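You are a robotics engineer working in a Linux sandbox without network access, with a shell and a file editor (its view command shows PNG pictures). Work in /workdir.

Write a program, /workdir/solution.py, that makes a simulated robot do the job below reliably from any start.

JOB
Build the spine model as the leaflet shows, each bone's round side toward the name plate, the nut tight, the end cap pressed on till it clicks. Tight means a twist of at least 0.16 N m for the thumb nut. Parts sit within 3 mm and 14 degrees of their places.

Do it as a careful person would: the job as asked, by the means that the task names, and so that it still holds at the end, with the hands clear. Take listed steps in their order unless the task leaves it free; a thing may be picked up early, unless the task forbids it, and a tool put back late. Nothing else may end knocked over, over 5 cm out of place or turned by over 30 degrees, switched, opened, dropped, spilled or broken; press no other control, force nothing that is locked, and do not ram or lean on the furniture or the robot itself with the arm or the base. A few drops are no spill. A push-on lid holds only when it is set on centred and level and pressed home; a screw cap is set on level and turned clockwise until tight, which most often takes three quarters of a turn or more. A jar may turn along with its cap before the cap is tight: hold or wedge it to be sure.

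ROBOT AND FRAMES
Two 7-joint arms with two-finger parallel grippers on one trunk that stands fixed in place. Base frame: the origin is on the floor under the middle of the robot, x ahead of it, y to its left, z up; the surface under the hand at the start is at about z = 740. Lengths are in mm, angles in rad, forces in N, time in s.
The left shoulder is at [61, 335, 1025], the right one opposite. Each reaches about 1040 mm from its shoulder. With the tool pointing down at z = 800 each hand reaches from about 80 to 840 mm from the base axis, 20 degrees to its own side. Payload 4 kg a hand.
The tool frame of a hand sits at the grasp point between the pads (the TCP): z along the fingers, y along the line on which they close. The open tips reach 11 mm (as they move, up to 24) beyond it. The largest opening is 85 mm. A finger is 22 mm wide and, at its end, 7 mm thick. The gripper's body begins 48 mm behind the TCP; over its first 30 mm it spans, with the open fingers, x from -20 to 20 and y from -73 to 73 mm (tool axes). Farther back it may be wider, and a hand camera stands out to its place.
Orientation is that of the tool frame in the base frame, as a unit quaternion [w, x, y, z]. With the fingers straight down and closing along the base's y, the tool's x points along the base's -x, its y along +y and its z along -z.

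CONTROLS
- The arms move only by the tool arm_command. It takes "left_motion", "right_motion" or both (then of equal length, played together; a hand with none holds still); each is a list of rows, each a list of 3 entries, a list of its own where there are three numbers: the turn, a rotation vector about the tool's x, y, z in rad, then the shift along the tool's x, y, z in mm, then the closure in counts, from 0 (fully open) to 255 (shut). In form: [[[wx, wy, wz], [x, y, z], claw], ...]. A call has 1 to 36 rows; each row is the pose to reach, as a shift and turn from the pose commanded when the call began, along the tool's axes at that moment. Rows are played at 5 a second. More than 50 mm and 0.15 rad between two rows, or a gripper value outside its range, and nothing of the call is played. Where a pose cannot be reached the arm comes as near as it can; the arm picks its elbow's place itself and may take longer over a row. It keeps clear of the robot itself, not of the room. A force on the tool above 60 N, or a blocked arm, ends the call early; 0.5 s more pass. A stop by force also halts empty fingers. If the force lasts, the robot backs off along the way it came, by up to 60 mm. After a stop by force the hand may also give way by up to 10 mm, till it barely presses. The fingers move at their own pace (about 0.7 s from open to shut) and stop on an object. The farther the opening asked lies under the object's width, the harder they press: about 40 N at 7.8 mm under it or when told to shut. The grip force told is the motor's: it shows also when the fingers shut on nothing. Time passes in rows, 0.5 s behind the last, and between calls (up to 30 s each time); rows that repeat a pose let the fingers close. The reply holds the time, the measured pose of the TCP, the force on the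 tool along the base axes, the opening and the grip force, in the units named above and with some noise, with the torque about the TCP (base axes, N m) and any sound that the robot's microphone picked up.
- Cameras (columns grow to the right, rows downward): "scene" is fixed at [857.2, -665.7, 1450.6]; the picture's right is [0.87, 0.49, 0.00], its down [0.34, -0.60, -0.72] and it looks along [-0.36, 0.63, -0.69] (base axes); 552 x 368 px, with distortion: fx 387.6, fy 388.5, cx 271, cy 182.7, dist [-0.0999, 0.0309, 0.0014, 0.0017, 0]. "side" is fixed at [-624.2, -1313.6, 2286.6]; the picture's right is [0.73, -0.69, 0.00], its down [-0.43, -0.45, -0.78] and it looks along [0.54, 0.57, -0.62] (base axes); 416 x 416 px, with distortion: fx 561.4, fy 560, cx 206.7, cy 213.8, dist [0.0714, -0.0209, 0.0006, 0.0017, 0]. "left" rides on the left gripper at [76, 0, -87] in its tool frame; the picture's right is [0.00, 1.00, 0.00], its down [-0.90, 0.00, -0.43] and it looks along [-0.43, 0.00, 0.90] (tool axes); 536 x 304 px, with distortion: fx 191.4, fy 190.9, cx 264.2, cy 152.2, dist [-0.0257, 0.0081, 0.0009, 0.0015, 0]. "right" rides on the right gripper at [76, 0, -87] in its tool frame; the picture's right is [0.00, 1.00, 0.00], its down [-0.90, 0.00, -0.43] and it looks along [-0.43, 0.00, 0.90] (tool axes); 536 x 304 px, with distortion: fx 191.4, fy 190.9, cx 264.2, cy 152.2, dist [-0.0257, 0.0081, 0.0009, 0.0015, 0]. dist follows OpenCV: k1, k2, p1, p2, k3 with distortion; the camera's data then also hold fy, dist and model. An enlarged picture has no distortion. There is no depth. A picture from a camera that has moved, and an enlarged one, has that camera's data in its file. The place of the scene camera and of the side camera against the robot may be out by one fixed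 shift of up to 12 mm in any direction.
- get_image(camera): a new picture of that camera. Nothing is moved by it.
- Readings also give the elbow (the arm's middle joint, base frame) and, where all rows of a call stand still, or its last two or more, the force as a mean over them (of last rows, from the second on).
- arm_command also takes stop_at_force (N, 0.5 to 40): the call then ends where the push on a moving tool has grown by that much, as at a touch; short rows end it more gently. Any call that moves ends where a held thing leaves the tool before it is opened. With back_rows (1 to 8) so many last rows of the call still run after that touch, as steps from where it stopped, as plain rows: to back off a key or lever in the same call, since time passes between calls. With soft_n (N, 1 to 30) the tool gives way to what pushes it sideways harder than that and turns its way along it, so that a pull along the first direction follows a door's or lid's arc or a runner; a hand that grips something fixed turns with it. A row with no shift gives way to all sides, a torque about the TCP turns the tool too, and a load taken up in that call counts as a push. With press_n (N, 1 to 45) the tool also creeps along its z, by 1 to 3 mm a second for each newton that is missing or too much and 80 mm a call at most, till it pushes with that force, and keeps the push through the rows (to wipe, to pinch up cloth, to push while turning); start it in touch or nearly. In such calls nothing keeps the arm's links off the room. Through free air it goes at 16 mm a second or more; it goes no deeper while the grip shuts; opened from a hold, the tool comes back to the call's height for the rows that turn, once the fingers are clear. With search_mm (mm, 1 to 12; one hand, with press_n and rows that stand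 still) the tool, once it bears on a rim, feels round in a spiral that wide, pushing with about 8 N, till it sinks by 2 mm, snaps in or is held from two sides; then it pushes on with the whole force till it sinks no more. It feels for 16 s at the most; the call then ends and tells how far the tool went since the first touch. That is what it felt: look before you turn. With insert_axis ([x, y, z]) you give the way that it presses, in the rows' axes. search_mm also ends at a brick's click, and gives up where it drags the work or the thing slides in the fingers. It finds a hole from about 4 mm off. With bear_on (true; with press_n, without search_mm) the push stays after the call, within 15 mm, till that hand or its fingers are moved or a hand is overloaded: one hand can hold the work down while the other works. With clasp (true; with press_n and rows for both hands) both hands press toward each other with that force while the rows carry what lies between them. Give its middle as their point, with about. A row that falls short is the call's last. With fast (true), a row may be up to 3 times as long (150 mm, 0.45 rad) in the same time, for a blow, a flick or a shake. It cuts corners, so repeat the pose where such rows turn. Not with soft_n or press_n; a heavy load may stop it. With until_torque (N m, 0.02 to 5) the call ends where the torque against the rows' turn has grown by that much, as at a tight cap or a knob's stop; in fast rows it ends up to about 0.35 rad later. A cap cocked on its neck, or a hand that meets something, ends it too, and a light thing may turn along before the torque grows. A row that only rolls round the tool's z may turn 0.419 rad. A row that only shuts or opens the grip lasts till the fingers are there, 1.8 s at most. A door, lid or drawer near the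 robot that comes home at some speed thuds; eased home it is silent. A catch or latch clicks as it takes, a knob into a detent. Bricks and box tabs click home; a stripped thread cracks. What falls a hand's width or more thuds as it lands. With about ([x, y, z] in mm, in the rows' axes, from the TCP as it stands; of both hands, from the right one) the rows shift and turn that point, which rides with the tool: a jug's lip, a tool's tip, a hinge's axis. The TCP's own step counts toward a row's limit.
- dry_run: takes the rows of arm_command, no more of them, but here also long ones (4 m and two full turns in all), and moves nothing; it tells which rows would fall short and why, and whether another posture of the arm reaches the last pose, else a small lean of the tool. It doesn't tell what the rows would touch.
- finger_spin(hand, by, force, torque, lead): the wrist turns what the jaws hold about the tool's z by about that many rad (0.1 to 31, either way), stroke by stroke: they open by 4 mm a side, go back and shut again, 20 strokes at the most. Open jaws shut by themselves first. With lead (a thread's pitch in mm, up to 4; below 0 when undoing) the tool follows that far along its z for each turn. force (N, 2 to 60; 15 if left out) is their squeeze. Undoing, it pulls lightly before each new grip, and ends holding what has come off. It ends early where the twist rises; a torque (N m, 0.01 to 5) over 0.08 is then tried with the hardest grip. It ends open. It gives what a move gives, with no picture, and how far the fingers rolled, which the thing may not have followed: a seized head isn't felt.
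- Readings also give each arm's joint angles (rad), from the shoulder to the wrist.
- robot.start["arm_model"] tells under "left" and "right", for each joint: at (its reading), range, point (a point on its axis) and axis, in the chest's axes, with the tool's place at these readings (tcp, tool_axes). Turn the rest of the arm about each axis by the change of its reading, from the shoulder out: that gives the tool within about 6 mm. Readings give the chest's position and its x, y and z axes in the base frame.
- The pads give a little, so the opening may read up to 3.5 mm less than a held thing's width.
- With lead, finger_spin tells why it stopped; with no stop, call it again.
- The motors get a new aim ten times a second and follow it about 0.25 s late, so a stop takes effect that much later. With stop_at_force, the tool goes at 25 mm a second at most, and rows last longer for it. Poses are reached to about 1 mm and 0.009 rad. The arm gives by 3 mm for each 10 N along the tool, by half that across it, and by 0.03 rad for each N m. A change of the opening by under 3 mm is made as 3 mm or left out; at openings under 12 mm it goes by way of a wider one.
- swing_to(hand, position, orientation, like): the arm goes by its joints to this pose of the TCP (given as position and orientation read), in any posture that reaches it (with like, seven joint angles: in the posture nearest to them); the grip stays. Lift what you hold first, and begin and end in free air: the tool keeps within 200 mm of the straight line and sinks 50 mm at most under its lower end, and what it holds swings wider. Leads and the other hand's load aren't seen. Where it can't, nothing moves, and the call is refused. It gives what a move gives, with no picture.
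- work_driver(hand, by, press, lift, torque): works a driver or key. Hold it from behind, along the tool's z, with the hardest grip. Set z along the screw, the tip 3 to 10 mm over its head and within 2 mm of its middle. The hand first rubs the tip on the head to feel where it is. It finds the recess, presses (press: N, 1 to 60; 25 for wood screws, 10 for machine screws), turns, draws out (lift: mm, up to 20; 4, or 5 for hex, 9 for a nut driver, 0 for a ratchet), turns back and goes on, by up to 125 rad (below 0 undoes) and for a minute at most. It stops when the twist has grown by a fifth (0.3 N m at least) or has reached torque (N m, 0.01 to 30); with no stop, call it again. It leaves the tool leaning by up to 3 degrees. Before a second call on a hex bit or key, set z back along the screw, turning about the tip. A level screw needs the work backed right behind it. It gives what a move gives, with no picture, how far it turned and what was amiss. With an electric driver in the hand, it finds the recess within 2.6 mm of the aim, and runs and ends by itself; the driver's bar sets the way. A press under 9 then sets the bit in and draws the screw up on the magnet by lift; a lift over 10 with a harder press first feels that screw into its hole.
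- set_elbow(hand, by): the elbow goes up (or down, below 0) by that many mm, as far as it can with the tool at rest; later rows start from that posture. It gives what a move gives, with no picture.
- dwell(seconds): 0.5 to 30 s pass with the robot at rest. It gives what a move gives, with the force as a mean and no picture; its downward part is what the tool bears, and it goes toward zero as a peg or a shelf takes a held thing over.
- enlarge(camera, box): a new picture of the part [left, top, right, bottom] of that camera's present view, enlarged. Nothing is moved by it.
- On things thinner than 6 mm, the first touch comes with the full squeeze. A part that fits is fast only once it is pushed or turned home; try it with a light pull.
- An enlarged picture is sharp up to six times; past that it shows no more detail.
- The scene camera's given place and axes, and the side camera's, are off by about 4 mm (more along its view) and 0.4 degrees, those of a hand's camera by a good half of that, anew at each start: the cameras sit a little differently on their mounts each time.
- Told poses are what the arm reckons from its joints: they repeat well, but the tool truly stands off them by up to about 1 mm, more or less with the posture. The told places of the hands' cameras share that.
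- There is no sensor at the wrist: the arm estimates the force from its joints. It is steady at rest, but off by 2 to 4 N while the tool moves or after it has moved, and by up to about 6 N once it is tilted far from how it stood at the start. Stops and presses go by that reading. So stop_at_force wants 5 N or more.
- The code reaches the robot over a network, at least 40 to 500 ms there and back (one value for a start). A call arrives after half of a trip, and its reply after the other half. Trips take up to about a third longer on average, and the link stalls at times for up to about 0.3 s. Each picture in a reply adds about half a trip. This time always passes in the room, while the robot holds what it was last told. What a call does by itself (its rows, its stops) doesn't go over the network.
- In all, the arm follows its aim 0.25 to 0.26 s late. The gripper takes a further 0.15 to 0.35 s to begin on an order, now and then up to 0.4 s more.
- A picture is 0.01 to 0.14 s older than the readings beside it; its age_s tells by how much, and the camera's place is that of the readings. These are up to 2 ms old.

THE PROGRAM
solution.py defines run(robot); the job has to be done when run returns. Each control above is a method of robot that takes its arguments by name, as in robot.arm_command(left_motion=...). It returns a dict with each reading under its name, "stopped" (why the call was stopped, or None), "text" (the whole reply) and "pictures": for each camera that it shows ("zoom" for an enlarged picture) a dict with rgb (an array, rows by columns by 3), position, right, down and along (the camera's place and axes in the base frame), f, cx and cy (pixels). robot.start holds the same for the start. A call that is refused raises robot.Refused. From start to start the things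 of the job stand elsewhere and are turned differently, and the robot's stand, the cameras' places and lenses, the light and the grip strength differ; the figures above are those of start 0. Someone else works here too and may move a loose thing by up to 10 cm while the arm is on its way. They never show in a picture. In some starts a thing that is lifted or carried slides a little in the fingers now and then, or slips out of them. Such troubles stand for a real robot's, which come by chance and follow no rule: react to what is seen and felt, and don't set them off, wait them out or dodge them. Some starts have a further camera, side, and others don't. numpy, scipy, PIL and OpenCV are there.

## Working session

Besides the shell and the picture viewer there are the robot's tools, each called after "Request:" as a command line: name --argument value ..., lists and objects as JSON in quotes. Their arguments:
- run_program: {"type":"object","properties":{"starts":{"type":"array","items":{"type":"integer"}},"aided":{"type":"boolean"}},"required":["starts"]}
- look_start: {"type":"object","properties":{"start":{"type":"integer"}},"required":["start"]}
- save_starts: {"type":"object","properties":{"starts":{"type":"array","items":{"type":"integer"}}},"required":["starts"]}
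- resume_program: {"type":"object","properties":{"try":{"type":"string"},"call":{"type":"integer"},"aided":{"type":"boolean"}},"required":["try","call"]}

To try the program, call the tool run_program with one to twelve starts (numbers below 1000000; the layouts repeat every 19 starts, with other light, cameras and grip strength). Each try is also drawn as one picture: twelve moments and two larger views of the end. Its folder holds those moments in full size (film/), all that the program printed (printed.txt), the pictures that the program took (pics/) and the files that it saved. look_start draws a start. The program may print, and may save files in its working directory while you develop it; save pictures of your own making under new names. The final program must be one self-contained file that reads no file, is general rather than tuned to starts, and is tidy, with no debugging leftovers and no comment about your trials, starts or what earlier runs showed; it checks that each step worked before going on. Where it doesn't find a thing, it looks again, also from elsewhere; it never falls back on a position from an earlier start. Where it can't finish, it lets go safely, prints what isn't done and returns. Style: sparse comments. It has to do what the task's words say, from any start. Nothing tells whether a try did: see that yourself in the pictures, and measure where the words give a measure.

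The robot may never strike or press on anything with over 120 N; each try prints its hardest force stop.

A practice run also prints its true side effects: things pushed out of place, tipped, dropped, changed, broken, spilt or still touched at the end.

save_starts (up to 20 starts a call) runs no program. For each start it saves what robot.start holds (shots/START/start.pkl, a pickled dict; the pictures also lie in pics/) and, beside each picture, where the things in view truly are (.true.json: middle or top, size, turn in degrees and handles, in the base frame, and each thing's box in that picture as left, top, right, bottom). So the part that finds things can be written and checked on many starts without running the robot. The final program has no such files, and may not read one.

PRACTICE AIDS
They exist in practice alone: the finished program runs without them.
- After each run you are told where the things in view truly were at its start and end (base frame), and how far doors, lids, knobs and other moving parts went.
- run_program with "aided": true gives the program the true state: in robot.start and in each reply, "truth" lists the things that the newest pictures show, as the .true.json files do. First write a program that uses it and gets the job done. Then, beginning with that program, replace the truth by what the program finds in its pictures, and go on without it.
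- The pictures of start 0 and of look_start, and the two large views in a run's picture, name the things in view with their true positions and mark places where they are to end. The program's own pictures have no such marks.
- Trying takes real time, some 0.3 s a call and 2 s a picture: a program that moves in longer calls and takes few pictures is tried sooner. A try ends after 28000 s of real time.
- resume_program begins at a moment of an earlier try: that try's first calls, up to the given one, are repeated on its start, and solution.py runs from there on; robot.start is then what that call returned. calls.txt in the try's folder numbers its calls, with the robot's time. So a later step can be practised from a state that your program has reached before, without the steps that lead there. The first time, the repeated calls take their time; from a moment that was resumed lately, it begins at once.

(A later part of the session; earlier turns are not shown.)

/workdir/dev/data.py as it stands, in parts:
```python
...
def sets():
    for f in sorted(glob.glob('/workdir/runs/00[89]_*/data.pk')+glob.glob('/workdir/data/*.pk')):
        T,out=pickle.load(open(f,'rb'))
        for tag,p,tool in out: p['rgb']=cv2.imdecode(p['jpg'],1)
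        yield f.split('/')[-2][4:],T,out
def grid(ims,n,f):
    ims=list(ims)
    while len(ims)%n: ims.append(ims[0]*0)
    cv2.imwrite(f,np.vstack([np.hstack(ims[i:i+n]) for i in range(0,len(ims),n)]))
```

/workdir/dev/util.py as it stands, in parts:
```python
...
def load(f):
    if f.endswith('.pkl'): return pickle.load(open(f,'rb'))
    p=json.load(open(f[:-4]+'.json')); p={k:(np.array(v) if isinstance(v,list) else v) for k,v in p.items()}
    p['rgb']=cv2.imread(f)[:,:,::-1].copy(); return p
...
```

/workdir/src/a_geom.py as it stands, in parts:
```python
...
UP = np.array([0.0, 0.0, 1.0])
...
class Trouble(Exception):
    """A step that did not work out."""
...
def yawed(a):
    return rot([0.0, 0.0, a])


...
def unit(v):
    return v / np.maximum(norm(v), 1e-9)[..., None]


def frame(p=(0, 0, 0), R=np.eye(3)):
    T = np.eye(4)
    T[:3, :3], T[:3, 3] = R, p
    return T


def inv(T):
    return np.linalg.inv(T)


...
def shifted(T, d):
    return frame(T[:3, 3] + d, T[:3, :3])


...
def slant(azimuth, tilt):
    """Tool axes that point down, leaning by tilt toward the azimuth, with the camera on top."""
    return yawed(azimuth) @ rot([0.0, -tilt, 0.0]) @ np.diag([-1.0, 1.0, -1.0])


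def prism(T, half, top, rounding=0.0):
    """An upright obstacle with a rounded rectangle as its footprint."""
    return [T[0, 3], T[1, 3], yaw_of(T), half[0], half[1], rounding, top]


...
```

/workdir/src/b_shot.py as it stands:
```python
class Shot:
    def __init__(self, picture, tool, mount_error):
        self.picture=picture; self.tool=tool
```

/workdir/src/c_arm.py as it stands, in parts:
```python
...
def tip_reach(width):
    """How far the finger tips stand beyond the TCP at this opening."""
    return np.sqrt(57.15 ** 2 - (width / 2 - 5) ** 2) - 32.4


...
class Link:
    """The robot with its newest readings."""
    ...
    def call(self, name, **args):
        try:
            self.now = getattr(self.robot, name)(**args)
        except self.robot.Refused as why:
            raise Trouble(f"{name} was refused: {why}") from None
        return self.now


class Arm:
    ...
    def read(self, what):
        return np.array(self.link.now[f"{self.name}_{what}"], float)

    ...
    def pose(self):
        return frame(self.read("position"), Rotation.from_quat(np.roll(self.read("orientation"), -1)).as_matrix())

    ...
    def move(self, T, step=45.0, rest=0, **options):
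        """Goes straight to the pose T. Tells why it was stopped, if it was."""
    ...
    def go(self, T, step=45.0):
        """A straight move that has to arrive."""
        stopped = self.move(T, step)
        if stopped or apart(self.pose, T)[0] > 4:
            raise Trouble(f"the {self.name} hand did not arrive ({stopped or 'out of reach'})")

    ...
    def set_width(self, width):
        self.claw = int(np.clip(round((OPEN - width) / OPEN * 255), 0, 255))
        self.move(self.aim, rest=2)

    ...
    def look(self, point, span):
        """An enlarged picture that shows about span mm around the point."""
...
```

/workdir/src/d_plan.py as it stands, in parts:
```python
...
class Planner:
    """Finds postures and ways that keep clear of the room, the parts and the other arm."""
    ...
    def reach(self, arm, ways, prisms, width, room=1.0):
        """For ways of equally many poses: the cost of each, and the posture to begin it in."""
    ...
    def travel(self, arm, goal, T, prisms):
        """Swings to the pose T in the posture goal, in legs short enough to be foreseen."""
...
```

```bash
cd /workdir && cat src/d_plan.py dev/exp_data.py dev/util.py dev/fit0.py dev/data.py
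```

```text
# ---------------------------------------------------------------- planning

class Planner:
    """Finds postures and ways that keep clear of the room, the parts and the other arm."""

    def __init__(self, arms):
        self.arms = arms
        self.random = np.random.default_rng(0)

    def clearance(self, arm, q, prisms, width):
        """The least gap in each posture; the arm's links and the hand's body get extra room."""
        centres, radii = arm.spheres(q, width)
        other = next(a for a in self.arms if a is not arm)
        others, other_radii = other.spheres(other.joints, other.width)
        big = radii > 15
        extra = np.where(radii > 44, 12.0, np.where(big, 3.0, 0.0))
        least = np.concatenate([(gaps(centres[i:i + 200], radii, prisms) - extra).min(1)
                                for i in range(0, len(q), 200)])
        wide = other_radii > 11
        between_arms = norm(centres[:, big, None] - others[0, wide]) - radii[big, None] - other_radii[wide]
        hand = centres[:, :-11]
        column = np.clip(hand, [*arm.points[0, :2], 0], arm.points[0] + 140 * UP)
        own = norm(hand - column) - radii[:-11] - 75
        return np.minimum.reduce([least, between_arms.min((1, 2)) - 45, own.min(1)])

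    def reach(self, arm, ways, prisms, width, room=1.0):
        """For ways of equally many poses: the cost of each, and the posture to begin it in."""
        ways = np.asarray(ways)
        index, first = arm.postures(ways[:, 0])
        q, slack, least = first, arm.slack(first), np.full(len(first), np.inf)
        for k in range(ways.shape[1]):
            if k and len(q):
                q, reached = arm.solve(ways[index, k], q, 5)
                slack = np.where(reached, np.minimum(slack, arm.slack(q)), -1)
                index, first, q, slack, least = (v[slack > 0] for v in (index, first, q, slack, least))
            if len(q):
                least = np.minimum(least, self.clearance(arm, q, prisms, width))
                index, first, q, slack, least = (v[least > room] for v in (index, first, q, slack, least))
        costs, starts = np.full(len(ways), np.inf), np.zeros((len(ways), 7))
        if len(q):
            travel = np.abs(first - arm.joints)
            elbow = arm.chain(first)[2][:, 3, 2]
            cost = (0.5 * travel.max(1) + 0.1 * travel.sum(1) + 4 * np.maximum(0, 0.25 - slack)
                    + np.maximum(0, 1250 - elbow) / 200)
            for i in np.argsort(-cost):
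                costs[index[i]], starts[index[i]] = cost[i], first[i]
        return costs, starts

    def passable(self, arm, a, b, prisms, rooms):
        n = int(np.ceil(norm(b - a) / 0.025)) + 2
        q = np.linspace(a, b, n)
        p = arm.chain(q)[0]
        needed = np.minimum(18, np.minimum(rooms[0] + 0.15 * norm(p - p[0]), rooms[1] + 0.15 * norm(p - p[-1])))
        return all((self.clearance(arm, q[k], prisms, arm.width) >= needed[k]).all()
                   for k in (slice(n // 8, None, max(1, n // 4)), slice(None)))

    def route(self, arm, goal, prisms):
        start = arm.joints
        ends = np.array([start, goal])
        near_start, near_goal = self.clearance(arm, ends, prisms, arm.width) - 1.5
        if self.passable(arm, start, goal, prisms, (near_start, near_goal)):
            return [goal]
        trees = [[[start]], [[goal]]]
        rooms = (near_start, near_goal)
        p, R, _, _ = arm.chain(ends)
        for attempt in range(160):
            side = attempt % 2
            path = trees[side][self.random.integers(len(trees[side])) if attempt > 30 else 0]
            if attempt % 4 < 2:
                lift = self.random.uniform([-120, -100, 20], [40, 100, 1150 - min(p[side, 2], 1100)])
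                via = arm.solve(frame(p[side] + lift, R[side]), path[-1][None], 8)[0][0]
            else:
                via = path[-1] + self.random.uniform() * (ends[1 - side] - path[-1])
                via += self.random.normal(size=7) * (0.15 + attempt / 300)
            room = rooms[side] if len(path) == 1 else 18
            if arm.slack(via) < 0 or not self.passable(arm, path[-1], via, prisms, (room, 18)):
                continue
            trees[side].append(path + [via])
            for rest in sorted(trees[1 - side], key=lambda r: len(r) + norm(r[-1] - via))[:4]:
                if self.passable(arm, via, rest[-1], prisms, (18, rooms[1 - side] if len(rest) == 1 else 18)):
                    whole = path + [via] + rest[::-1]
                    return (whole[::-1] if side else whole)[1:]
        raise Trouble(f"no clear way for the {arm.name} arm")

    def travel(self, arm, goal, T, prisms):
        """Swings to the pose T in the posture goal, in legs short enough to be foreseen."""
        legs, last = [], arm.joints
        for via in self.route(arm, goal, prisms):
            legs += list(np.linspace(last, via, int(np.abs(via - last).max() / 1.0) + 2)[1:])
            last = via
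        for q in legs[:-1]:
            arm.swing(q)
        arm.swing(goal, T)


import pickle,time
def run(robot):
    link=Link(robot); arms=[Arm(link,'left'),Arm(link,'right')]; plan=Planner(arms)
    T=robot.start['truth']; st=np.array([t for t in T if 'stand' in t['name']][0]['centre'])
    S=frame(st-[10,0,0])
    pr=[prism(frame(),(3000,3000),752),prism(S,(4,4),1036),prism(frame(st+[500,0,0]),(255,900),900),prism(frame(st+[660,0,0]),(255,900),2000),prism(frame(st+[0,1000,0]),(2000,290),2000),prism(frame(),(0,0),2500,50)]
    pr+=[prism(frame(t['centre']),(0,0),t['foot_top_z'][1],t['size'][0]/2) for t in T if 'stand' not in t['name']]
    out=[]
    def keep(tag,s):
        p=dict(s.picture); p['jpg']=cv2.imencode('.png',p.pop('rgb'))[1]; out.append((tag,p,s.tool))
    for a in arms:
        keep(('fingers',a.name),a.enlarge(264,215,2.2))
        a.go(frame([*a.pose[:2,3],1105],slant(0,0)))
    for a,y in zip(arms,(200,-270)):
        for x in (620,490,360):
            a.go(frame([x,y,1105],slant(0,0)))
            keep(('survey',a.name),a.enlarge(264,0,1.6))
        a.go(frame([380,a.side*400,1105],slant(0,0)))
    rng=np.random.default_rng(int(st[1]+abs(T[0]['centre'][0])+1000)); nd=0
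    for a in arms:
      for i,t in enumerate(T):
        c=np.array(t['centre']); n=t['name']
        if (c[1]>st[1])!=(a.side>0) and 'stand' not in n: continue
        if 'disc' in n:
            nd+=1
            if nd>1 and not t['tilt']: continue
        elif 'vert' in n and not t['tilt'] and rng.uniform()<.5: continue
        if 'stand' in n: c=np.array([st[0]-10,st[1],1036.])
        ways=[];pref=[]
        for az in np.radians(np.arange(0,360,30)):
            for tilt in (0.1,0.35,0.6,0.85):
                for off in (0.1,0.3,0.5):
                    R=slant(az,tilt); d=R@[-np.sin(off),0,np.cos(off)]
                    lean=np.arccos(-d[2]) 
                    if 'stand' in n: d=R@[-np.sin(.6),0,np.cos(.6)]; lean=abs(tilt-.85)*3+abs(wrap(az))
                    A=frame(c-(160 if 'stand' in n else 200)*d-R@CAMERA_AT,R)
                    for sg in (-1,1):
                        ways.append([shifted(A,sg*35*R[:,1]),shifted(A,-sg*35*R[:,1])]); pref.append(4*lean)
        t0=time.process_time()
        cost,q=plan.reach(a,ways,pr,85,15); k=np.argmin(cost+pref); t1=time.process_time()
        if not np.isfinite(cost[k]): print('no look',n); continue
        try:
            plan.travel(a,q[k],ways[k][0],pr)

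            span=60 if t['size'][0]<40 or 'stand' in n else 90 if 'disc' in n else 140
            keep((i,a.name),a.look(c,span)); a.go(ways[k][1]); keep((i,a.name),a.look(c,span))
            if 'stand' in n: keep(('plate',a.name),a.look(st*[1,1,0]+[0,0,761],200))
        except Trouble as e: print('trouble',n,e)
      P=frame([380,a.side*400,1050],slant(0,0)); cost,q=plan.reach(a,[[P]],pr,85); plan.travel(a,q[0],P,pr)
    pickle.dump((T,out),open('data.pk','wb'))
import numpy as np, cv2, pickle, json
def load(f):
    if f.endswith('.pkl'): return pickle.load(open(f,'rb'))
    p=json.load(open(f[:-4]+'.json')); p={k:(np.array(v) if isinstance(v,list) else v) for k,v in p.items()}
    p['rgb']=cv2.imread(f)[:,:,::-1].copy(); return p
def proj(p,X):
    X=np.asarray(X,float)-p['position']; z=X@p['along']; x=X@p['right']/z; y=X@p['down']/z
    if 'dist' in p:
        k1,k2,p1,p2,k3=p['dist']; r=x*x+y*y; s=1+k1*r+k2*r*r+k3*r**3
        x,y=x*s+2*p1*x*y+p2*(r+2*x*x),y*s+p1*(r+2*y*y)+2*p2*x*y
    return np.stack([p['cx']+p['f']*x,p['cy']+p.get('fy',p['f'])*y],-1)
def rect(p,o,ex,ey,xr,yr,s,grid=10):
    xs=np.arange(xr[0],xr[1],1/s); ys=np.arange(yr[0],yr[1],1/s)
    X=np.array(o,float)+xs[None,:,None]*np.array(ex)+ys[:,None,None]*np.array(ey)
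    uv=proj(p,X).astype(np.float32)
    im=cv2.remap(p['rgb'],uv[...,0],uv[...,1],cv2.INTER_CUBIC)[:,:,::-1].copy()
    if grid:
        o=im.copy()
        for x in range(int(np.ceil(xr[0]/grid))*grid,int(xr[1]),grid):
            c=int(round((x-xr[0])*s)); cv2.line(o,(c,0),(c,len(ys)),(255,0,255) if x else (0,0,255),1); cv2.putText(im,str(x),(c+1,10),0,.35,(0,255,255)) if x%(2*grid)==0 else 0
        for y in range(int(np.ceil(yr[0]/grid))*grid,int(yr[1]),grid):
            c=int(round((y-yr[0])*s)); cv2.line(o,(0,c),(len(xs),c),(255,0,255) if y else (0,0,255),1); cv2.putText(im,str(y),(1,c-1),0,.35,(0,255,255)) if y%(2*grid)==0 else 0
        im=cv2.addWeighted(im,.7,o,.3,0)
    return im
import numpy as np, cv2
from scipy.spatial.transform import Rotation as Rot
def rv(v): return Rot.from_rotvec(v).as_matrix()
def rz(a): return rv([0,0,a])
def unit(v): return v/np.maximum(np.linalg.norm(v,axis=-1,keepdims=True),1e-9)
class Shot:
    def __init__(s,p):
        s.pos=np.array(p['position'],float); s.axes=Rot.from_matrix(np.array([p['right'],p['down'],p['along']])).as_matrix()
        s.f=p['f']; s.c=np.array([p['cx'],p['cy']]); s.rgb=p['rgb']
        l=np.log(cv2.GaussianBlur(p['rgb'].astype(np.float32),(0,0),0.8)+25)
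        s.feat=np.dstack([l.mean(2),1.5*(l[...,0]-l[...,1]),1.5*(l[...,1]-l[...,2])])
    def pixel(s,X):
        c=(X-s.pos)@s.axes.T; return s.c+s.f*c[...,:2]/c[...,2:]
    def at(s,X):
        uv=s.pixel(X).astype(np.float32); return cv2.remap(s.feat,uv[...,0],uv[...,1],cv2.INTER_LINEAR,borderMode=cv2.BORDER_REPLICATE)
def loop(V,step=1.,skip=0.):
    P=[];T=[]
    for a,b in zip(V,np.roll(V,-1,0)):
        L=np.linalg.norm(b-a); n=max(1,int(round((L-2*skip)/step)))
        k=(skip+(np.arange(n)+.5)/n*(L-2*skip))/L; P.append(a+k[:,None]*(b-a)); T.append(np.tile((b-a)/L,(n,1)))
    return np.vstack(P),np.vstack(T)
def square(h,z): return np.array([[h,h,z],[-h,h,z],[-h,-h,z],[h,-h,z]],float)
def refine(shots,P,T,sign,p,R,stiff,reaches):
    for reach in reaches:
        X=P@R.T+p; rows=[];D=[];W=[]
        for s in shots:
            n=unit(np.cross(X-s.pos,T@R.T)); n=-n
            k=np.linspace(-reach,reach,31)
            g=np.gradient(s.at(X[:,None]+k[None,:,None]*n[:,None]),k,axis=1)
            e=np.where(sign[:,None]==0,np.linalg.norm(g,axis=2),g[...,0]*sign[:,None]); 
            i=np.argmax((e*np.exp(-.5*(k/reach)**2))[:,1:-1],1)+1; j=np.arange(len(i))
            a,b,c=e[j,i-1],e[j,i],e[j,i+1]
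            d=k[i]+np.clip(.5*(a-c)/np.minimum(a-2*b+c,-1e-6),-1,1)*(k[1]-k[0])
            rows.append(np.hstack([n,np.cross(X-p,n)])); D.append(d); W.append(np.clip(b/.15,0,1))
        J=np.vstack(rows);D=np.hstack(D);W=np.hstack(W); x=np.zeros(6)
        for _ in range(6):
            w=W/(1+((D-J@x)/(.25*reach))**2)
            x=np.linalg.solve(J.T@(J*w[:,None])+np.diag(stiff),J.T@(w*D))
        p=p+x[:3]; R=rv(x[3:])@R
    return p,R,D-J@x,W
import pickle,glob,cv2,numpy as np
def sets():
    for f in sorted(glob.glob('/workdir/runs/00[89]_*/data.pk')+glob.glob('/workdir/data/*.pk')):
        T,out=pickle.load(open(f,'rb'))
        for tag,p,tool in out: p['rgb']=cv2.imdecode(p['jpg'],1)
        yield f.split('/')[-2][4:],T,out
def grid(ims,n,f):
    ims=list(ims)
    while len(ims)%n: ims.append(ims[0]*0)
    cv2.imwrite(f,np.vstack([np.hstack(ims[i:i+n]) for i in range(0,len(ims),n)]))
```

View /workdir/start0/pics/000_scene.png

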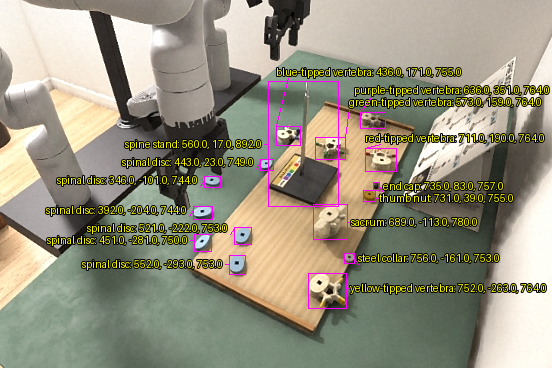

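```bash
cd /workdir && cat shots/0/pics/000_scene.true.json | head -c 3500; echo; ls shots/0 shots/0/pics runs | head -80; cat dev/py dev/mont.py
```

```text
{"time_s": 0.0, "things": [{"name": "sacrum", "centre": [689.0, -113.0, 780.0], "size": [102.0, 52.0, 63.0], "yaw": -104.0, "tilt": 0, "foot_top_z": [749.0, 812.0], "box": [313, 204, 347, 239]}, {"name": "spinal disc", "centre": [346.0, -101.0, 744.0], "size": [47.0, 34.0, 9.0], "yaw": -173.0, "tilt": 0, "foot_top_z": [740.0, 749.0], "box": [204, 176, 220, 187]}, {"name": "red-tipped vertebra", "centre": [711.0, 190.0, 764.0], "size": [88.0, 82.0, 30.0], "yaw": 22.0, "tilt": 0, "foot_top_z": [749.0, 779.0], "box": [365, 148, 396, 171]}, {"name": "spinal disc", "centre": [392.0, -204.0, 744.0], "size": [47.0, 34.0, 9.0], "yaw": 44.0, "tilt": 0, "foot_top_z": [740.0, 749.0], "box": [193, 206, 212, 219]}, {"name": "yellow-tipped vertebra", "centre": [752.0, -263.0, 764.0], "size": [84.0, 80.0, 30.0], "yaw": -99.0, "tilt": 0, "foot_top_z": [749.0, 779.0], "box": [308, 273, 346, 308]}, {"name": "spinal disc", "centre": [451.0, -281.0, 750.0], "size": [47.0, 34.0, 9.0], "yaw": -83.0, "tilt": 22, "foot_top_z": [739.0, 762.0], "box": [194, 234, 211, 251]}, {"name": "green-tipped vertebra", "centre": [573.0, 159.0, 764.0], "size": [90.0, 80.0, 30.0], "yaw": 180.0, "tilt": 0, "foot_top_z": [749.0, 779.0], "box": [315, 137, 345, 159]}, {"name": "spinal disc", "centre": [443.0, 23.0, 749.0], "size": [47.0, 34.0, 9.0], "yaw": 121.0, "tilt": 15, "foot_top_z": [738.0, 760.0], "box": [260, 159, 273, 170]}, {"name": "blue-tipped vertebra", "centre": [436.0, 171.0, 755.0], "size": [81.0, 78.0, 30.0], "yaw": -28.0, "tilt": 0, "foot_top_z": [740.0, 771.0], "box": [276, 126, 300, 145]}, {"name": "spinal disc", "centre": [521.0, -222.0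, 753.0], "size": [47.0, 34.0, 9.0], "yaw": -80.0, "tilt": 0, "foot_top_z": [749.0, 758.0], "box": [234, 227, 251, 244]}, {"name": "purple-tipped vertebra", "centre": [636.0, 351.0, 764.0], "size": [72.0, 78.0, 30.0], "yaw": -90.0, "tilt": 0, "foot_top_z": [749.0, 780.0], "box": [360, 112, 385, 128]}, {"name": "spinal disc", "centre": [552.0, -293.0, 753.0], "size": [47.0, 34.0, 9.0], "yaw": -62.0, "tilt": 0, "foot_top_z": [749.0, 758.0], "box": [229, 255, 245, 274]}, {"name": "steel collar", "centre": [756.0, -161.0, 753.0], "size": [22.0, 22.0, 9.0], "yaw": -145.0, "tilt": 0, "foot_top_z": [749.0, 758.0], "box": [344, 253, 354, 263]}, {"name": "thumb nut", "centre": [731.0, 39.0, 755.0], "size": [30.0, 30.0, 13.0], "yaw": 15.0, "tilt": 0, "foot_top_z": [749.0, 762.0], "box": [363, 190, 375, 201]}, {"name": "end cap", "centre": [735.0, 83.0, 757.0], "size": [14.0, 14.0, 16.0], "yaw": 32.0, "tilt": 0, "foot_top_z": [749.0, 765.0], "box": [373, 182, 379, 190]}, {"name": "spine stand", "centre": [560.0, 17.0, 892.0], "size": [150.0, 130.0, 287.0], "yaw": -90.0, "tilt": 0, "foot_top_z": [749.0, 1036.0], "box": [268, 81, 338, 206]}]}
runs:
002_start0
003_start0
004_start0
005_start0
006_start0
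007_start8
007_start9
008_start0
008_start2
009_start1
009_start10
009_start13
009_start14
009_start18
009_start27
009_start28
009_start6

shots/0:
pics
start.pkl

shots/0/pics:
000_left.json
000_left.png
000_left.true.json
000_right.json
000_right.png
000_right.true.json
000_scene.json
000_scene.png
000_scene.true.json
000_side.json
000_side.png
000_side.true.json
#!/bin/bash
PYTHONPATH=$PYTHONPATH:/workdir/dev:/workdir exec python3 "$@"
import sys,cv2,numpy as np,glob
out=sys.argv[1]; n=int(sys.argv[2]); fs=sys.argv[3:]
ims=[]
for f in fs:
    im=cv2.imread(f)
    if im is None: print('missing',f); continue
    if ims and im.shape!=ims[0].shape: im=cv2.resize(im,ims[0].shape[1::-1])
    cv2.putText(im,f.split('/')[-1][:-4],(3,14),0,0.5,(255,0,255),1); ims.append(im)
while len(ims)%n: ims.append(ims[0]*0)
cv2.imwrite(out,np.vstack([np.hstack(ims[i:i+n]) for i in range(0,len(ims),n)]))
```

```bash
cd /workdir && cat > dev/t1.py <<'E'
from data import *
for name,T,out in sets():
    if name=='start0':
        ims=[]
        for tag,p,tool in out:
            if isinstance(tag[0],int):
                im=p['rgb'][:,:,::-1][:,100:436].copy(); cv2.putText(im,T[tag[0]]['name'][:14],(2,14),0,.5,(0,0,255)); ims.append(im)
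        grid(ims[::2],4,'/tmp/a.png')
        print(T[0]); print(T[15])
E
dev/py dev/t1.py
```

```text
{'name': 'sacrum', 'centre': [689.0, -113.0, 780.0], 'size': [102.0, 52.0, 63.0], 'yaw': -104.0, 'tilt': 0, 'foot_top_z': [749.0, 812.0]}
{'name': 'spine stand', 'centre': [560.0, 17.0, 892.0], 'size': [150.0, 130.0, 287.0], 'yaw': -90.0, 'tilt': 0, 'foot_top_z': [749.0, 1036.0]}
```

View /tmp/a.png

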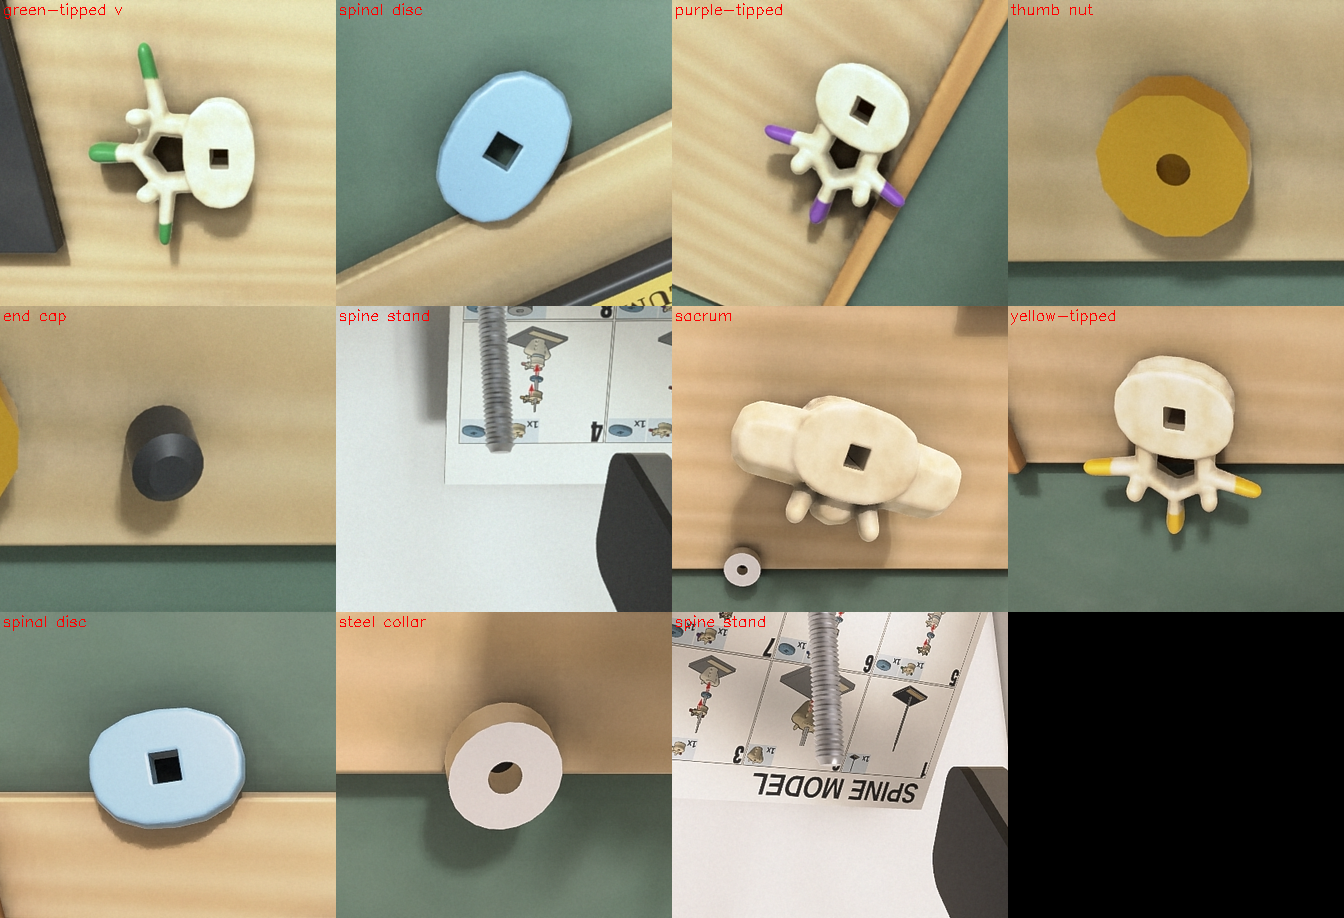

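```bash
cd /workdir && sed -i 's/np.diag(\[-1.0, 1.0, -1.0\])/np.diag([1.0, -1.0, -1.0])/' src/a_geom.py && cat > dev/mk.sh <<'E'
#!/bin/bash
cd /workdir; cat src/a_geom.py src/b_shot.py src/c_arm.py src/d_plan.py dev/expbase.py dev/$1.py > solution.py
E
chmod +x dev/mk.sh
cat > dev/expbase.py <<'E'

import pickle,time
class X:
    def __init__(s,robot,T=None,model=None):
        s.robot=robot; s.link=Link(robot); s.arms=[Arm(s.link,'left'),Arm(s.link,'right')]; s.plan=Planner(s.arms); s.L,s.R=s.arms
        s.T=robot.start['truth']; s.st=st=np.array([t for t in s.T if 'stand' in t['name']][0]['centre']); s.out=[]
        s.rod=st*[1,1,0]-[10,0,0]
        s.room=[prism(frame(),(3000,3000),738),prism(frame(st+[500,0,0]),(255,900),900),prism(frame(st+[660,0,0]),(255,900),2000),prism(frame(st+[0,1000,0]),(2000,290),2000),prism(frame(),(0,0),2500,50),prism(frame(st+[50,0,0]),(150,370),747)]
        s.rodp=[prism(frame(s.rod),(4,4),1036),prism(frame(st),(65,75),761)]
        s.gone=set()
    def pr(s,skip=None):
        return s.room+s.rodp+[prism(frame(t['centre']),(0,0),t['foot_top_z'][1],t['size'][0]/2) for i,t in enumerate(s.T) if 'stand' not in t['name'] and i!=skip and i not in s.gone]
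    def keep(s,tag,sh):
        p=dict(sh.picture); p['jpg']=cv2.imencode('.png',p.pop('rgb'))[1]; s.out.append((tag,p,sh.tool))
    def save(s): pickle.dump((s.T,s.out),open('data.pk','wb'))
    def to(s,a,way,pr=None,travel_pr=None):
        cost,q=s.plan.reach(a,[way],pr or s.room,a.width,-3)
        if not np.isfinite(cost[0]): raise Trouble('no reach')
        s.plan.travel(a,q[0],way[0],travel_pr or s.pr())
    def say(s,a,tag):
        n=s.link.now
        print(tag,'t',n['t'],'p',np.round(a.pose[:3,3],1),'F',n.get(a.name+'_mean force',n[a.name+'_contact_force']),'M',n[a.name+'_wrist_torque'],'w',a.width,n[a.name+'_gripper_force'],n.get('stopped'),[l for l in n['text'].split('\n') if 'sound' in l.lower() or 'heard' in l.lower()])
E
cat > dev/exp1.py <<'E'
def run(robot):
    x=X(robot); a=x.R
    try:
      x.to(x.L,[frame([330,330,1100],slant(np.pi,0))])
      for i,seat in ((9,770),(11,779)):
        t=x.T[i]; yaw=np.radians(t['yaw']+90); P=frame([*t['centre'][:2],t['foot_top_z'][1]],yawed(yaw))
        th=np.radians(52); w=46.4
        tip=tip_reach(w); low=(tip-4)*np.cos(th)+7*np.sin(th)+4
        fwd=(tip-4)*np.sin(th)-7*np.cos(th)
        G=frame([-fwd-2,0,-9+1.5+low],slant(0,th))
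        print('G',G[:3,3])
        T=P@G
        x.to(a,[shifted(T,70*UP),T])
        a.set_width(62); x.keep('pre',a.look(P[:3,3],90))
        a.move(T,15,rest=2,stop_at_force=8); x.say(a,'down')
        a.set_width(w-5); x.say(a,'grip')
        x.keep('grip',a.look(P[:3,3],70))
        a.go(shifted(T,70*UP)); x.say(a,'up')
        x.keep('up',a.look(P[:3,3]+70*UP,70))
        F=frame(x.rod+[0,0,1036+9+8])@G
        x.to(a,[shifted(F,[-45,0,10]),F,shifted(F,-130*UP),shifted(F,-270*UP)])
        x.keep('rod',a.look(x.rod+1036*UP,120))
        a.go(F); x.keep('over',a.look(x.rod+1050*UP,70)); a.move(F,rest=4); x.say(a,'over')
        for z in (1040,1030,1012,1000,980,900,830,seat+1):
            s=a.move(frame(x.rod+[0,0,z])@G,10,rest=3,stop_at_force=8); x.say(a,f'z{z}')
            if z in(1030,1000,900,seat+1): x.keep(f'z{z}',a.look(x.rod+z*UP,70))
            if s: break
        print(x.link.now['text'])
        a.set_width(62); x.say(a,'open')
        a.go(shifted(a.aim,[-60,0,40])); x.keep('after',a.look(x.rod+seat*UP,120))
    finally: x.save()
E
dev/mk.sh exp1
```

```text
(no output)
```

Request:
run_program --starts '[0]' --aided true

```text
start 0: the program crashed; ended at 6 s after 2 calls; force stops 0; side effects: none; picture: runs/010_start0/film.png
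truly, at the start (base frame, mm): sacrum middle [689.0, -113.0, 780.0], turned -104.0 degrees; spinal disc middle [346.0, -101.0, 744.0], turned -173.0 degrees; red-tipped vertebra middle [711.0, 190.0, 764.0], turned 22.0 degrees; spinal disc middle [392.0, -204.0, 744.0], turned 44.0 degrees; yellow-tipped vertebra middle [752.0, -263.0, 764.0], turned -99.0 degrees; spinal disc middle [451.0, -281.0, 750.0], turned -83.0 degrees; green-tipped vertebra middle [573.0, 159.0, 764.0], turned 180.0 degrees; spinal disc middle [443.0, 23.0, 749.0], turned 121.0 degrees; blue-tipped vertebra middle [436.0, 171.0, 755.0], turned -28.0 degrees; spinal disc middle [521.0, -222.0, 753.0], turned -80.0 degrees; purple-tipped vertebra middle [636.0, 351.0, 764.0], turned -90.0 degrees; spinal disc middle [552.0, -293.0, 753.0], turned -62.0 degrees; steel collar middle [756.0, -161.0, 753.0], turned -145.0 degrees; thumb nut middle [731.0, 39.0, 755.0], turned 15.0 degrees; end cap middle [735.0, 83.0, 757.0], turned 32.0 degrees; spine stand middle [560.0, 17.0, 892.0], turned -90.0 degrees
truly, at the end (base frame, mm): sacrum middle [689.0, -113.0, 780.0], turned -104.0 degrees; spinal disc middle [346.0, -101.0, 744.0], turned -173.0 degrees; red-tipped vertebra middle [711.0, 190.0, 764.0], turned 22.0 degrees; spinal disc middle [392.0, -204.0, 744.0], turned 44.0 degrees; yellow-tipped vertebra middle [752.0, -263.0, 764.0], turned -99.0 degrees; spinal disc middle [451.0, -281.0, 750.0], turned -83.0 degrees; green-tipped vertebra middle [573.0, 159.0, 764.0], turned 180.0 degrees; spinal disc middle [443.0, 23.0, 749.0], turned 121.0 degrees; blue-tipped vertebra middle [436.0, 171.0, 755.0], turned -28.0 degrees; spinal disc middle [521.0, -222.0, 753.0], turned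 -80.0 degrees; purple-tipped vertebra middle [636.0, 351.0, 764.0], turned -90.0 degrees; spinal disc middle [552.0, -293.0, 753.0], turned -62.0 degrees; steel collar middle [756.0, -161.0, 753.0], turned -145.0 degrees; thumb nut middle [731.0, 39.0, 755.0], turned 15.0 degrees; end cap middle [735.0, 83.0, 757.0], turned 32.0 degrees; spine stand middle [560.0, 17.0, 892.0], turned -90.0 degrees
G [-11.69691081   0.          12.95918454]
Traceback (most recent call last):
  File "solution.py", line 396, in run
    x.to(a,[shifted(T,70*UP),T])
    ~~~~^^^^^^^^^^^^^^^^^^^^^^^^
  File "solution.py", line 379, in to
    if not np.isfinite(cost[0]): raise Trouble('no reach')
                                 ^^^^^^^^^^^^^^^^^^^^^^^^^
<run_path>.Trouble: no reach
```

```bash
cd /workdir && cat > dev/exp1.py <<'E'
def run(robot):
    x=X(robot); a=x.R
    try:
      x.to(x.L,[frame([330,330,1100],slant(np.pi,0))])
      for i,seat,az in ((11,770,np.pi/2),(9,779,np.pi/2),(3,788,0)):
        t=x.T[i]; yaw=np.radians(t['yaw']+90); P=frame([*t['centre'][:2],t['foot_top_z'][1]],yawed(yaw))
        if i==3: P=frame(P[:3,3],yawed(yaw+np.pi*0))
        th=np.radians(52); w=33.6 if az else 46.4
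        tip=tip_reach(w); low=(tip-4)*np.cos(th)+7*np.sin(th)+4
        fwd=(tip-4)*np.sin(th)-7*np.cos(th)
        G=frame(R=yawed(az))@frame([-fwd-2,0,-9+1.5+low],slant(0,th))
        print('G',G[:3,3])
        T=P@G
        x.to(a,[shifted(T,70*UP),T])
        a.set_width(w+16); x.keep('pre',a.look(P[:3,3],90))
        a.move(T,15,rest=2,stop_at_force=8); x.say(a,'down')
        a.set_width(w-5); x.say(a,'grip')
        x.keep('grip',a.look(P[:3,3],70))
        a.go(shifted(T,70*UP)); x.say(a,'up')
        x.keep('up',a.look(P[:3,3]+70*UP,70))
        F=frame(x.rod+[0,0,1036+9+8])@G
        back=-45*unit(F[:3,2]*[1,1,0])
        x.to(a,[shifted(F,back+10*UP),F,shifted(F,-130*UP),shifted(F,-270*UP)])
        x.keep('rod',a.look(x.rod+1036*UP,120))
        a.go(F); x.keep('over',a.look(x.rod+1050*UP,70)); a.move(F,rest=4); x.say(a,'over')
        for z in (1040,1030,1012,1000,980,900,830,seat+1):
            s=a.move(frame(x.rod+[0,0,z])@G,10,rest=3,stop_at_force=8); x.say(a,f'z{z}')
            if z in(1030,1000,900,seat+1) or s: x.keep(f'z{z}',a.look(x.rod+z*UP,70))
            if s: break
        print(x.link.now['text'])
        if s and z>1020: return
        a.set_width(w+16); x.say(a,'open')
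        a.go(shifted(a.aim,back+20*UP)); x.keep('after',a.look(x.rod+seat*UP,120)); x.gone.add(i)
    finally: x.save()
E
dev/mk.sh exp1
cat > dev/show.py <<'E'
import sys,pickle,cv2,glob,numpy as np
from data import grid
d=sorted(glob.glob('/workdir/runs/'+sys.argv[1]+'*'))[-1]
T,out=pickle.load(open(d+'/data.pk','rb'))
a,b=(int(sys.argv[2]),int(sys.argv[3])) if len(sys.argv)>3 else (0,99)
ims=[]
for tag,p,tool in out[a:b]:
    im=cv2.imdecode(p['jpg'],1)[:,:,::-1].copy(); im=cv2.resize(im,(536,306)); 
    if len(sys.argv)<5: im=im[:,100:436].copy()
    cv2.putText(im,str(tag),(2,14),0,.5,(0,0,255)); ims.append(im)
grid(ims,4 if len(sys.argv)<5 else 3,'/tmp/a.png'); print(len(out))
E
```

```text
(no output)
```

Request:
run_program --starts '[0]' --aided true

```text
start 0: the program ran to its end; ended at 25 s after 17 calls; force stops 0; side effects: spine disc6 is still touched; picture: runs/011_start0/film.png
truly, at the start (base frame, mm): sacrum middle [689.0, -113.0, 780.0], turned -104.0 degrees; spinal disc middle [346.0, -101.0, 744.0], turned -173.0 degrees; red-tipped vertebra middle [711.0, 190.0, 764.0], turned 22.0 degrees; spinal disc middle [392.0, -204.0, 744.0], turned 44.0 degrees; yellow-tipped vertebra middle [752.0, -263.0, 764.0], turned -99.0 degrees; spinal disc middle [451.0, -281.0, 750.0], turned -83.0 degrees; green-tipped vertebra middle [573.0, 159.0, 764.0], turned 180.0 degrees; spinal disc middle [443.0, 23.0, 749.0], turned 121.0 degrees; blue-tipped vertebra middle [436.0, 171.0, 755.0], turned -28.0 degrees; spinal disc middle [521.0, -222.0, 753.0], turned -80.0 degrees; purple-tipped vertebra middle [636.0, 351.0, 764.0], turned -90.0 degrees; spinal disc middle [552.0, -293.0, 753.0], turned -62.0 degrees; steel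 collar middle [756.0, -161.0, 753.0], turned -145.0 degrees; thumb nut middle [731.0, 39.0, 755.0], turned 15.0 degrees; end cap middle [735.0, 83.0, 757.0], turned 32.0 degrees; spine stand middle [560.0, 17.0, 892.0], turned -90.0 degrees
truly, at the end (base frame, mm): sacrum middle [689.0, -113.0, 780.0], turned -104.0 degrees; spinal disc middle [346.0, -101.0, 744.0], turned -173.0 degrees; red-tipped vertebra middle [711.0, 190.0, 764.0], turned 22.0 degrees; spinal disc middle [392.0, -204.0, 744.0], turned 44.0 degrees; yellow-tipped vertebra middle [752.0, -263.0, 764.0], turned -99.0 degrees; spinal disc middle [451.0, -281.0, 750.0], turned -83.0 degrees; green-tipped vertebra middle [573.0, 159.0, 764.0], turned 180.0 degrees; spinal disc middle [443.0, 23.0, 749.0], turned 121.0 degrees; blue-tipped vertebra middle [436.0, 171.0, 755.0], turned -28.0 degrees; spinal disc middle [521.0, -222.0, 753.0], turned -80.0 degrees; purple-tipped vertebra middle [636.0, 351.0, 764.0], turned -90.0 degrees; spinal disc middle [549.0, 18.0, 1040.0], turned -90.0 degrees; steel collar middle [756.0, -161.0, 753.0], turned -145.0 degrees; thumb nut middle [731.0, 39.0, 755.0], turned 15.0 degrees; end cap middle [735.0, 83.0, 757.0], turned 32.0 degrees; spine stand middle [560.0, 17.0, 892.0], turned -90.0 degrees
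G [-2.90238605e-15 -1.30711847e+01  1.40328850e+01]
down t 14.5 p [ 557.9 -304.3  771.9] F [1.63, 0.6, 1.99] M [-0.37, 0.15, 0.27] w 50.5 0.1 None []
grip t 16.3 p [ 557.9 -304.4  772. ] F [1.56, 0.56, 2.2] M [-0.36, 0.16, 0.27] w 33.4 17.1 None []
up t 17.4 p [ 558.2 -304.7  842.3] F [2.0, 1.8, 1.5] M [-0.57, 0.18, 0.33] w 33.4 17.3 None []
over t 23.3 p [ 549.3    3.9 1067. ] F [2.56, 0.59, 1.14] M [-0.32, 0.15, 0.3] w 33.4 16.9 None []
z1040 t 24.8 p [ 549.7    4.2 1058.5] F [2.06, 0.96, 9.19] M [-0.63, 0.43, 0.5] w 33.4 17.1 stopped in row 4 (right hand): the force on the tool changed by as much as was asked; the commanded pose now lies on the row's line, as far along as the tool got []
t: 24.8
left_position: [330.1, 330.2, 1099.6]
left_orientation: [0.001, -0.001, 1.0, 0.002]
left_contact_force: [0.3, 1.2, -0.5]
left_mean force: [0.31, 1.23, -0.5]
left_wrist_torque: [-0.25, 0.15, 0.02]
left_grip_width: 85.1
left_gripper_force: 0.1
left_joint angles: [-1.358, 0.513, -1.998, 1.758, 0.468, 1.611, 2.463]
left_elbow: [89.0, 530.1, 1394.0]
right_position: [549.7, 4.2, 1058.5]
right_orientation: [-0.312, 0.633, 0.636, 0.313]
right_contact_force: [3.1, 2.3, 3.2]
right_mean force: [2.06, 0.96, 9.19]
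right_wrist_torque: [-0.63, 0.43, 0.5]
right_grip_width: 33.4
right_gripper_force: 17.1
right_joint angles: [-0.269, 0.667, -0.773, 1.473, -0.534, 0.901, 1.55]
right_elbow: [304.9, -405.1, 1358.1]
right joints allow a turn about the tool's z of: [4.887, -2.618]
chest position: [-0.0, 0.2, 1024.6]
chest axes: [[1.0, 0.0, 0.0], [0.0, 1.0, 0.0], [0.0, 0.0, 1.0]]
stopped in row 4 (right hand): the force on the tool changed by as much as was asked; the commanded pose now lies on the row's line, as far along as the tool got
```

```bash
cd /workdir && dev/py dev/show.py 011
```

```text
6
```

View /tmp/a.png

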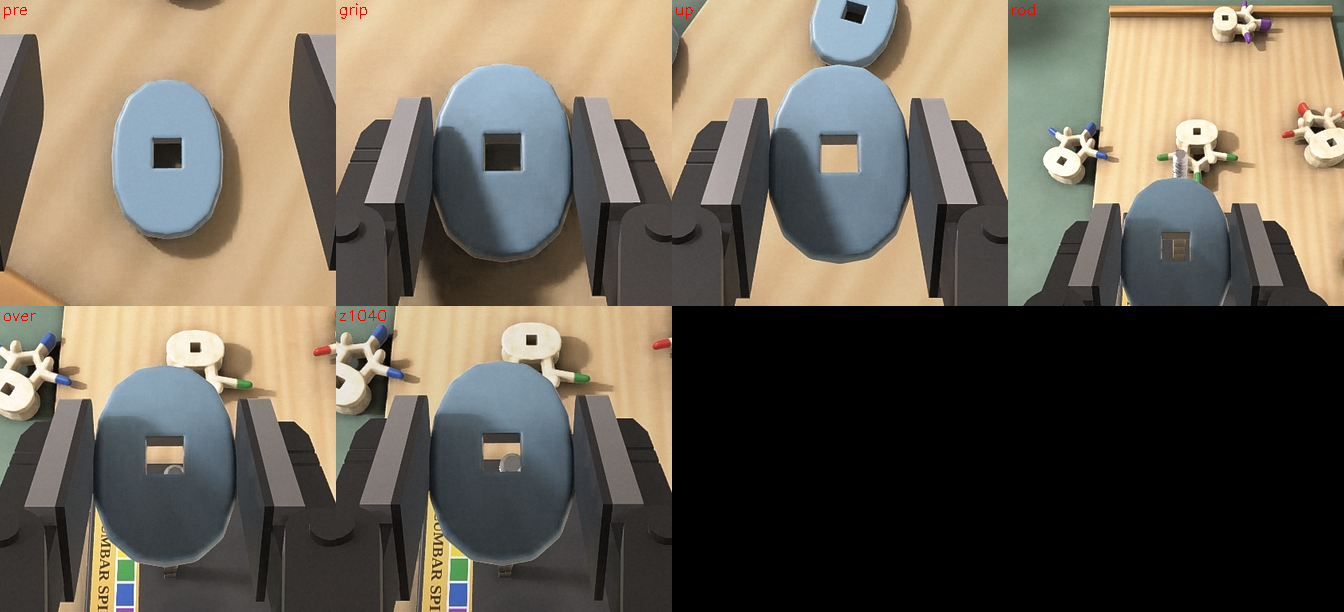

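```bash
cd /workdir && python3 - <<'E'
s=open('dev/exp1.py').read()
s=s.replace("        F=frame(x.rod+[0,0,1036+9+8])@G","        rod=x.rod+([1.6,-1.5,0] if i==11 else [0,0,0])\n        F=frame(rod+[0,0,1036+9+8])@G")
s=s.replace("s=a.move(frame(x.rod+[0,0,z])@G,10,rest=3,stop_at_force=8); x.say(a,f'z{z}')","""s=a.move(frame(rod+[0,0,z])@G,10,rest=3,stop_at_force=8); x.say(a,f'z{z}')
            if s and z==1040:
                x.keep('stop',a.look(x.rod+z*UP,70))
                a.link.call('arm_command',right_motion=[[[0,0,0],[0,0,0],a.claw]]*3,press_n=6,search_mm=4,insert_axis=(-a.aim[2,:3]).tolist()); a.aim=a.pose; x.say(a,'search'); print(a.link.now['text'].split('chest axes')[1])
                x.keep('found',a.look(x.rod+z*UP,70)); rod=(a.pose@inv(G))[:3,3]*[1,1,0]; s=None""").replace("        print(x.link.now['text'])\n","").replace("for z in (1040,1030,1012,1000,980,900,830,seat+1):","for z in (1040,1030,1012,1000,980,900,830,seat+1):\n            if z>(a.pose@inv(G))[2,3]: continue")
open('dev/exp1.py','w').write(s)
E
dev/mk.sh exp1
```

```text
(no output)
```

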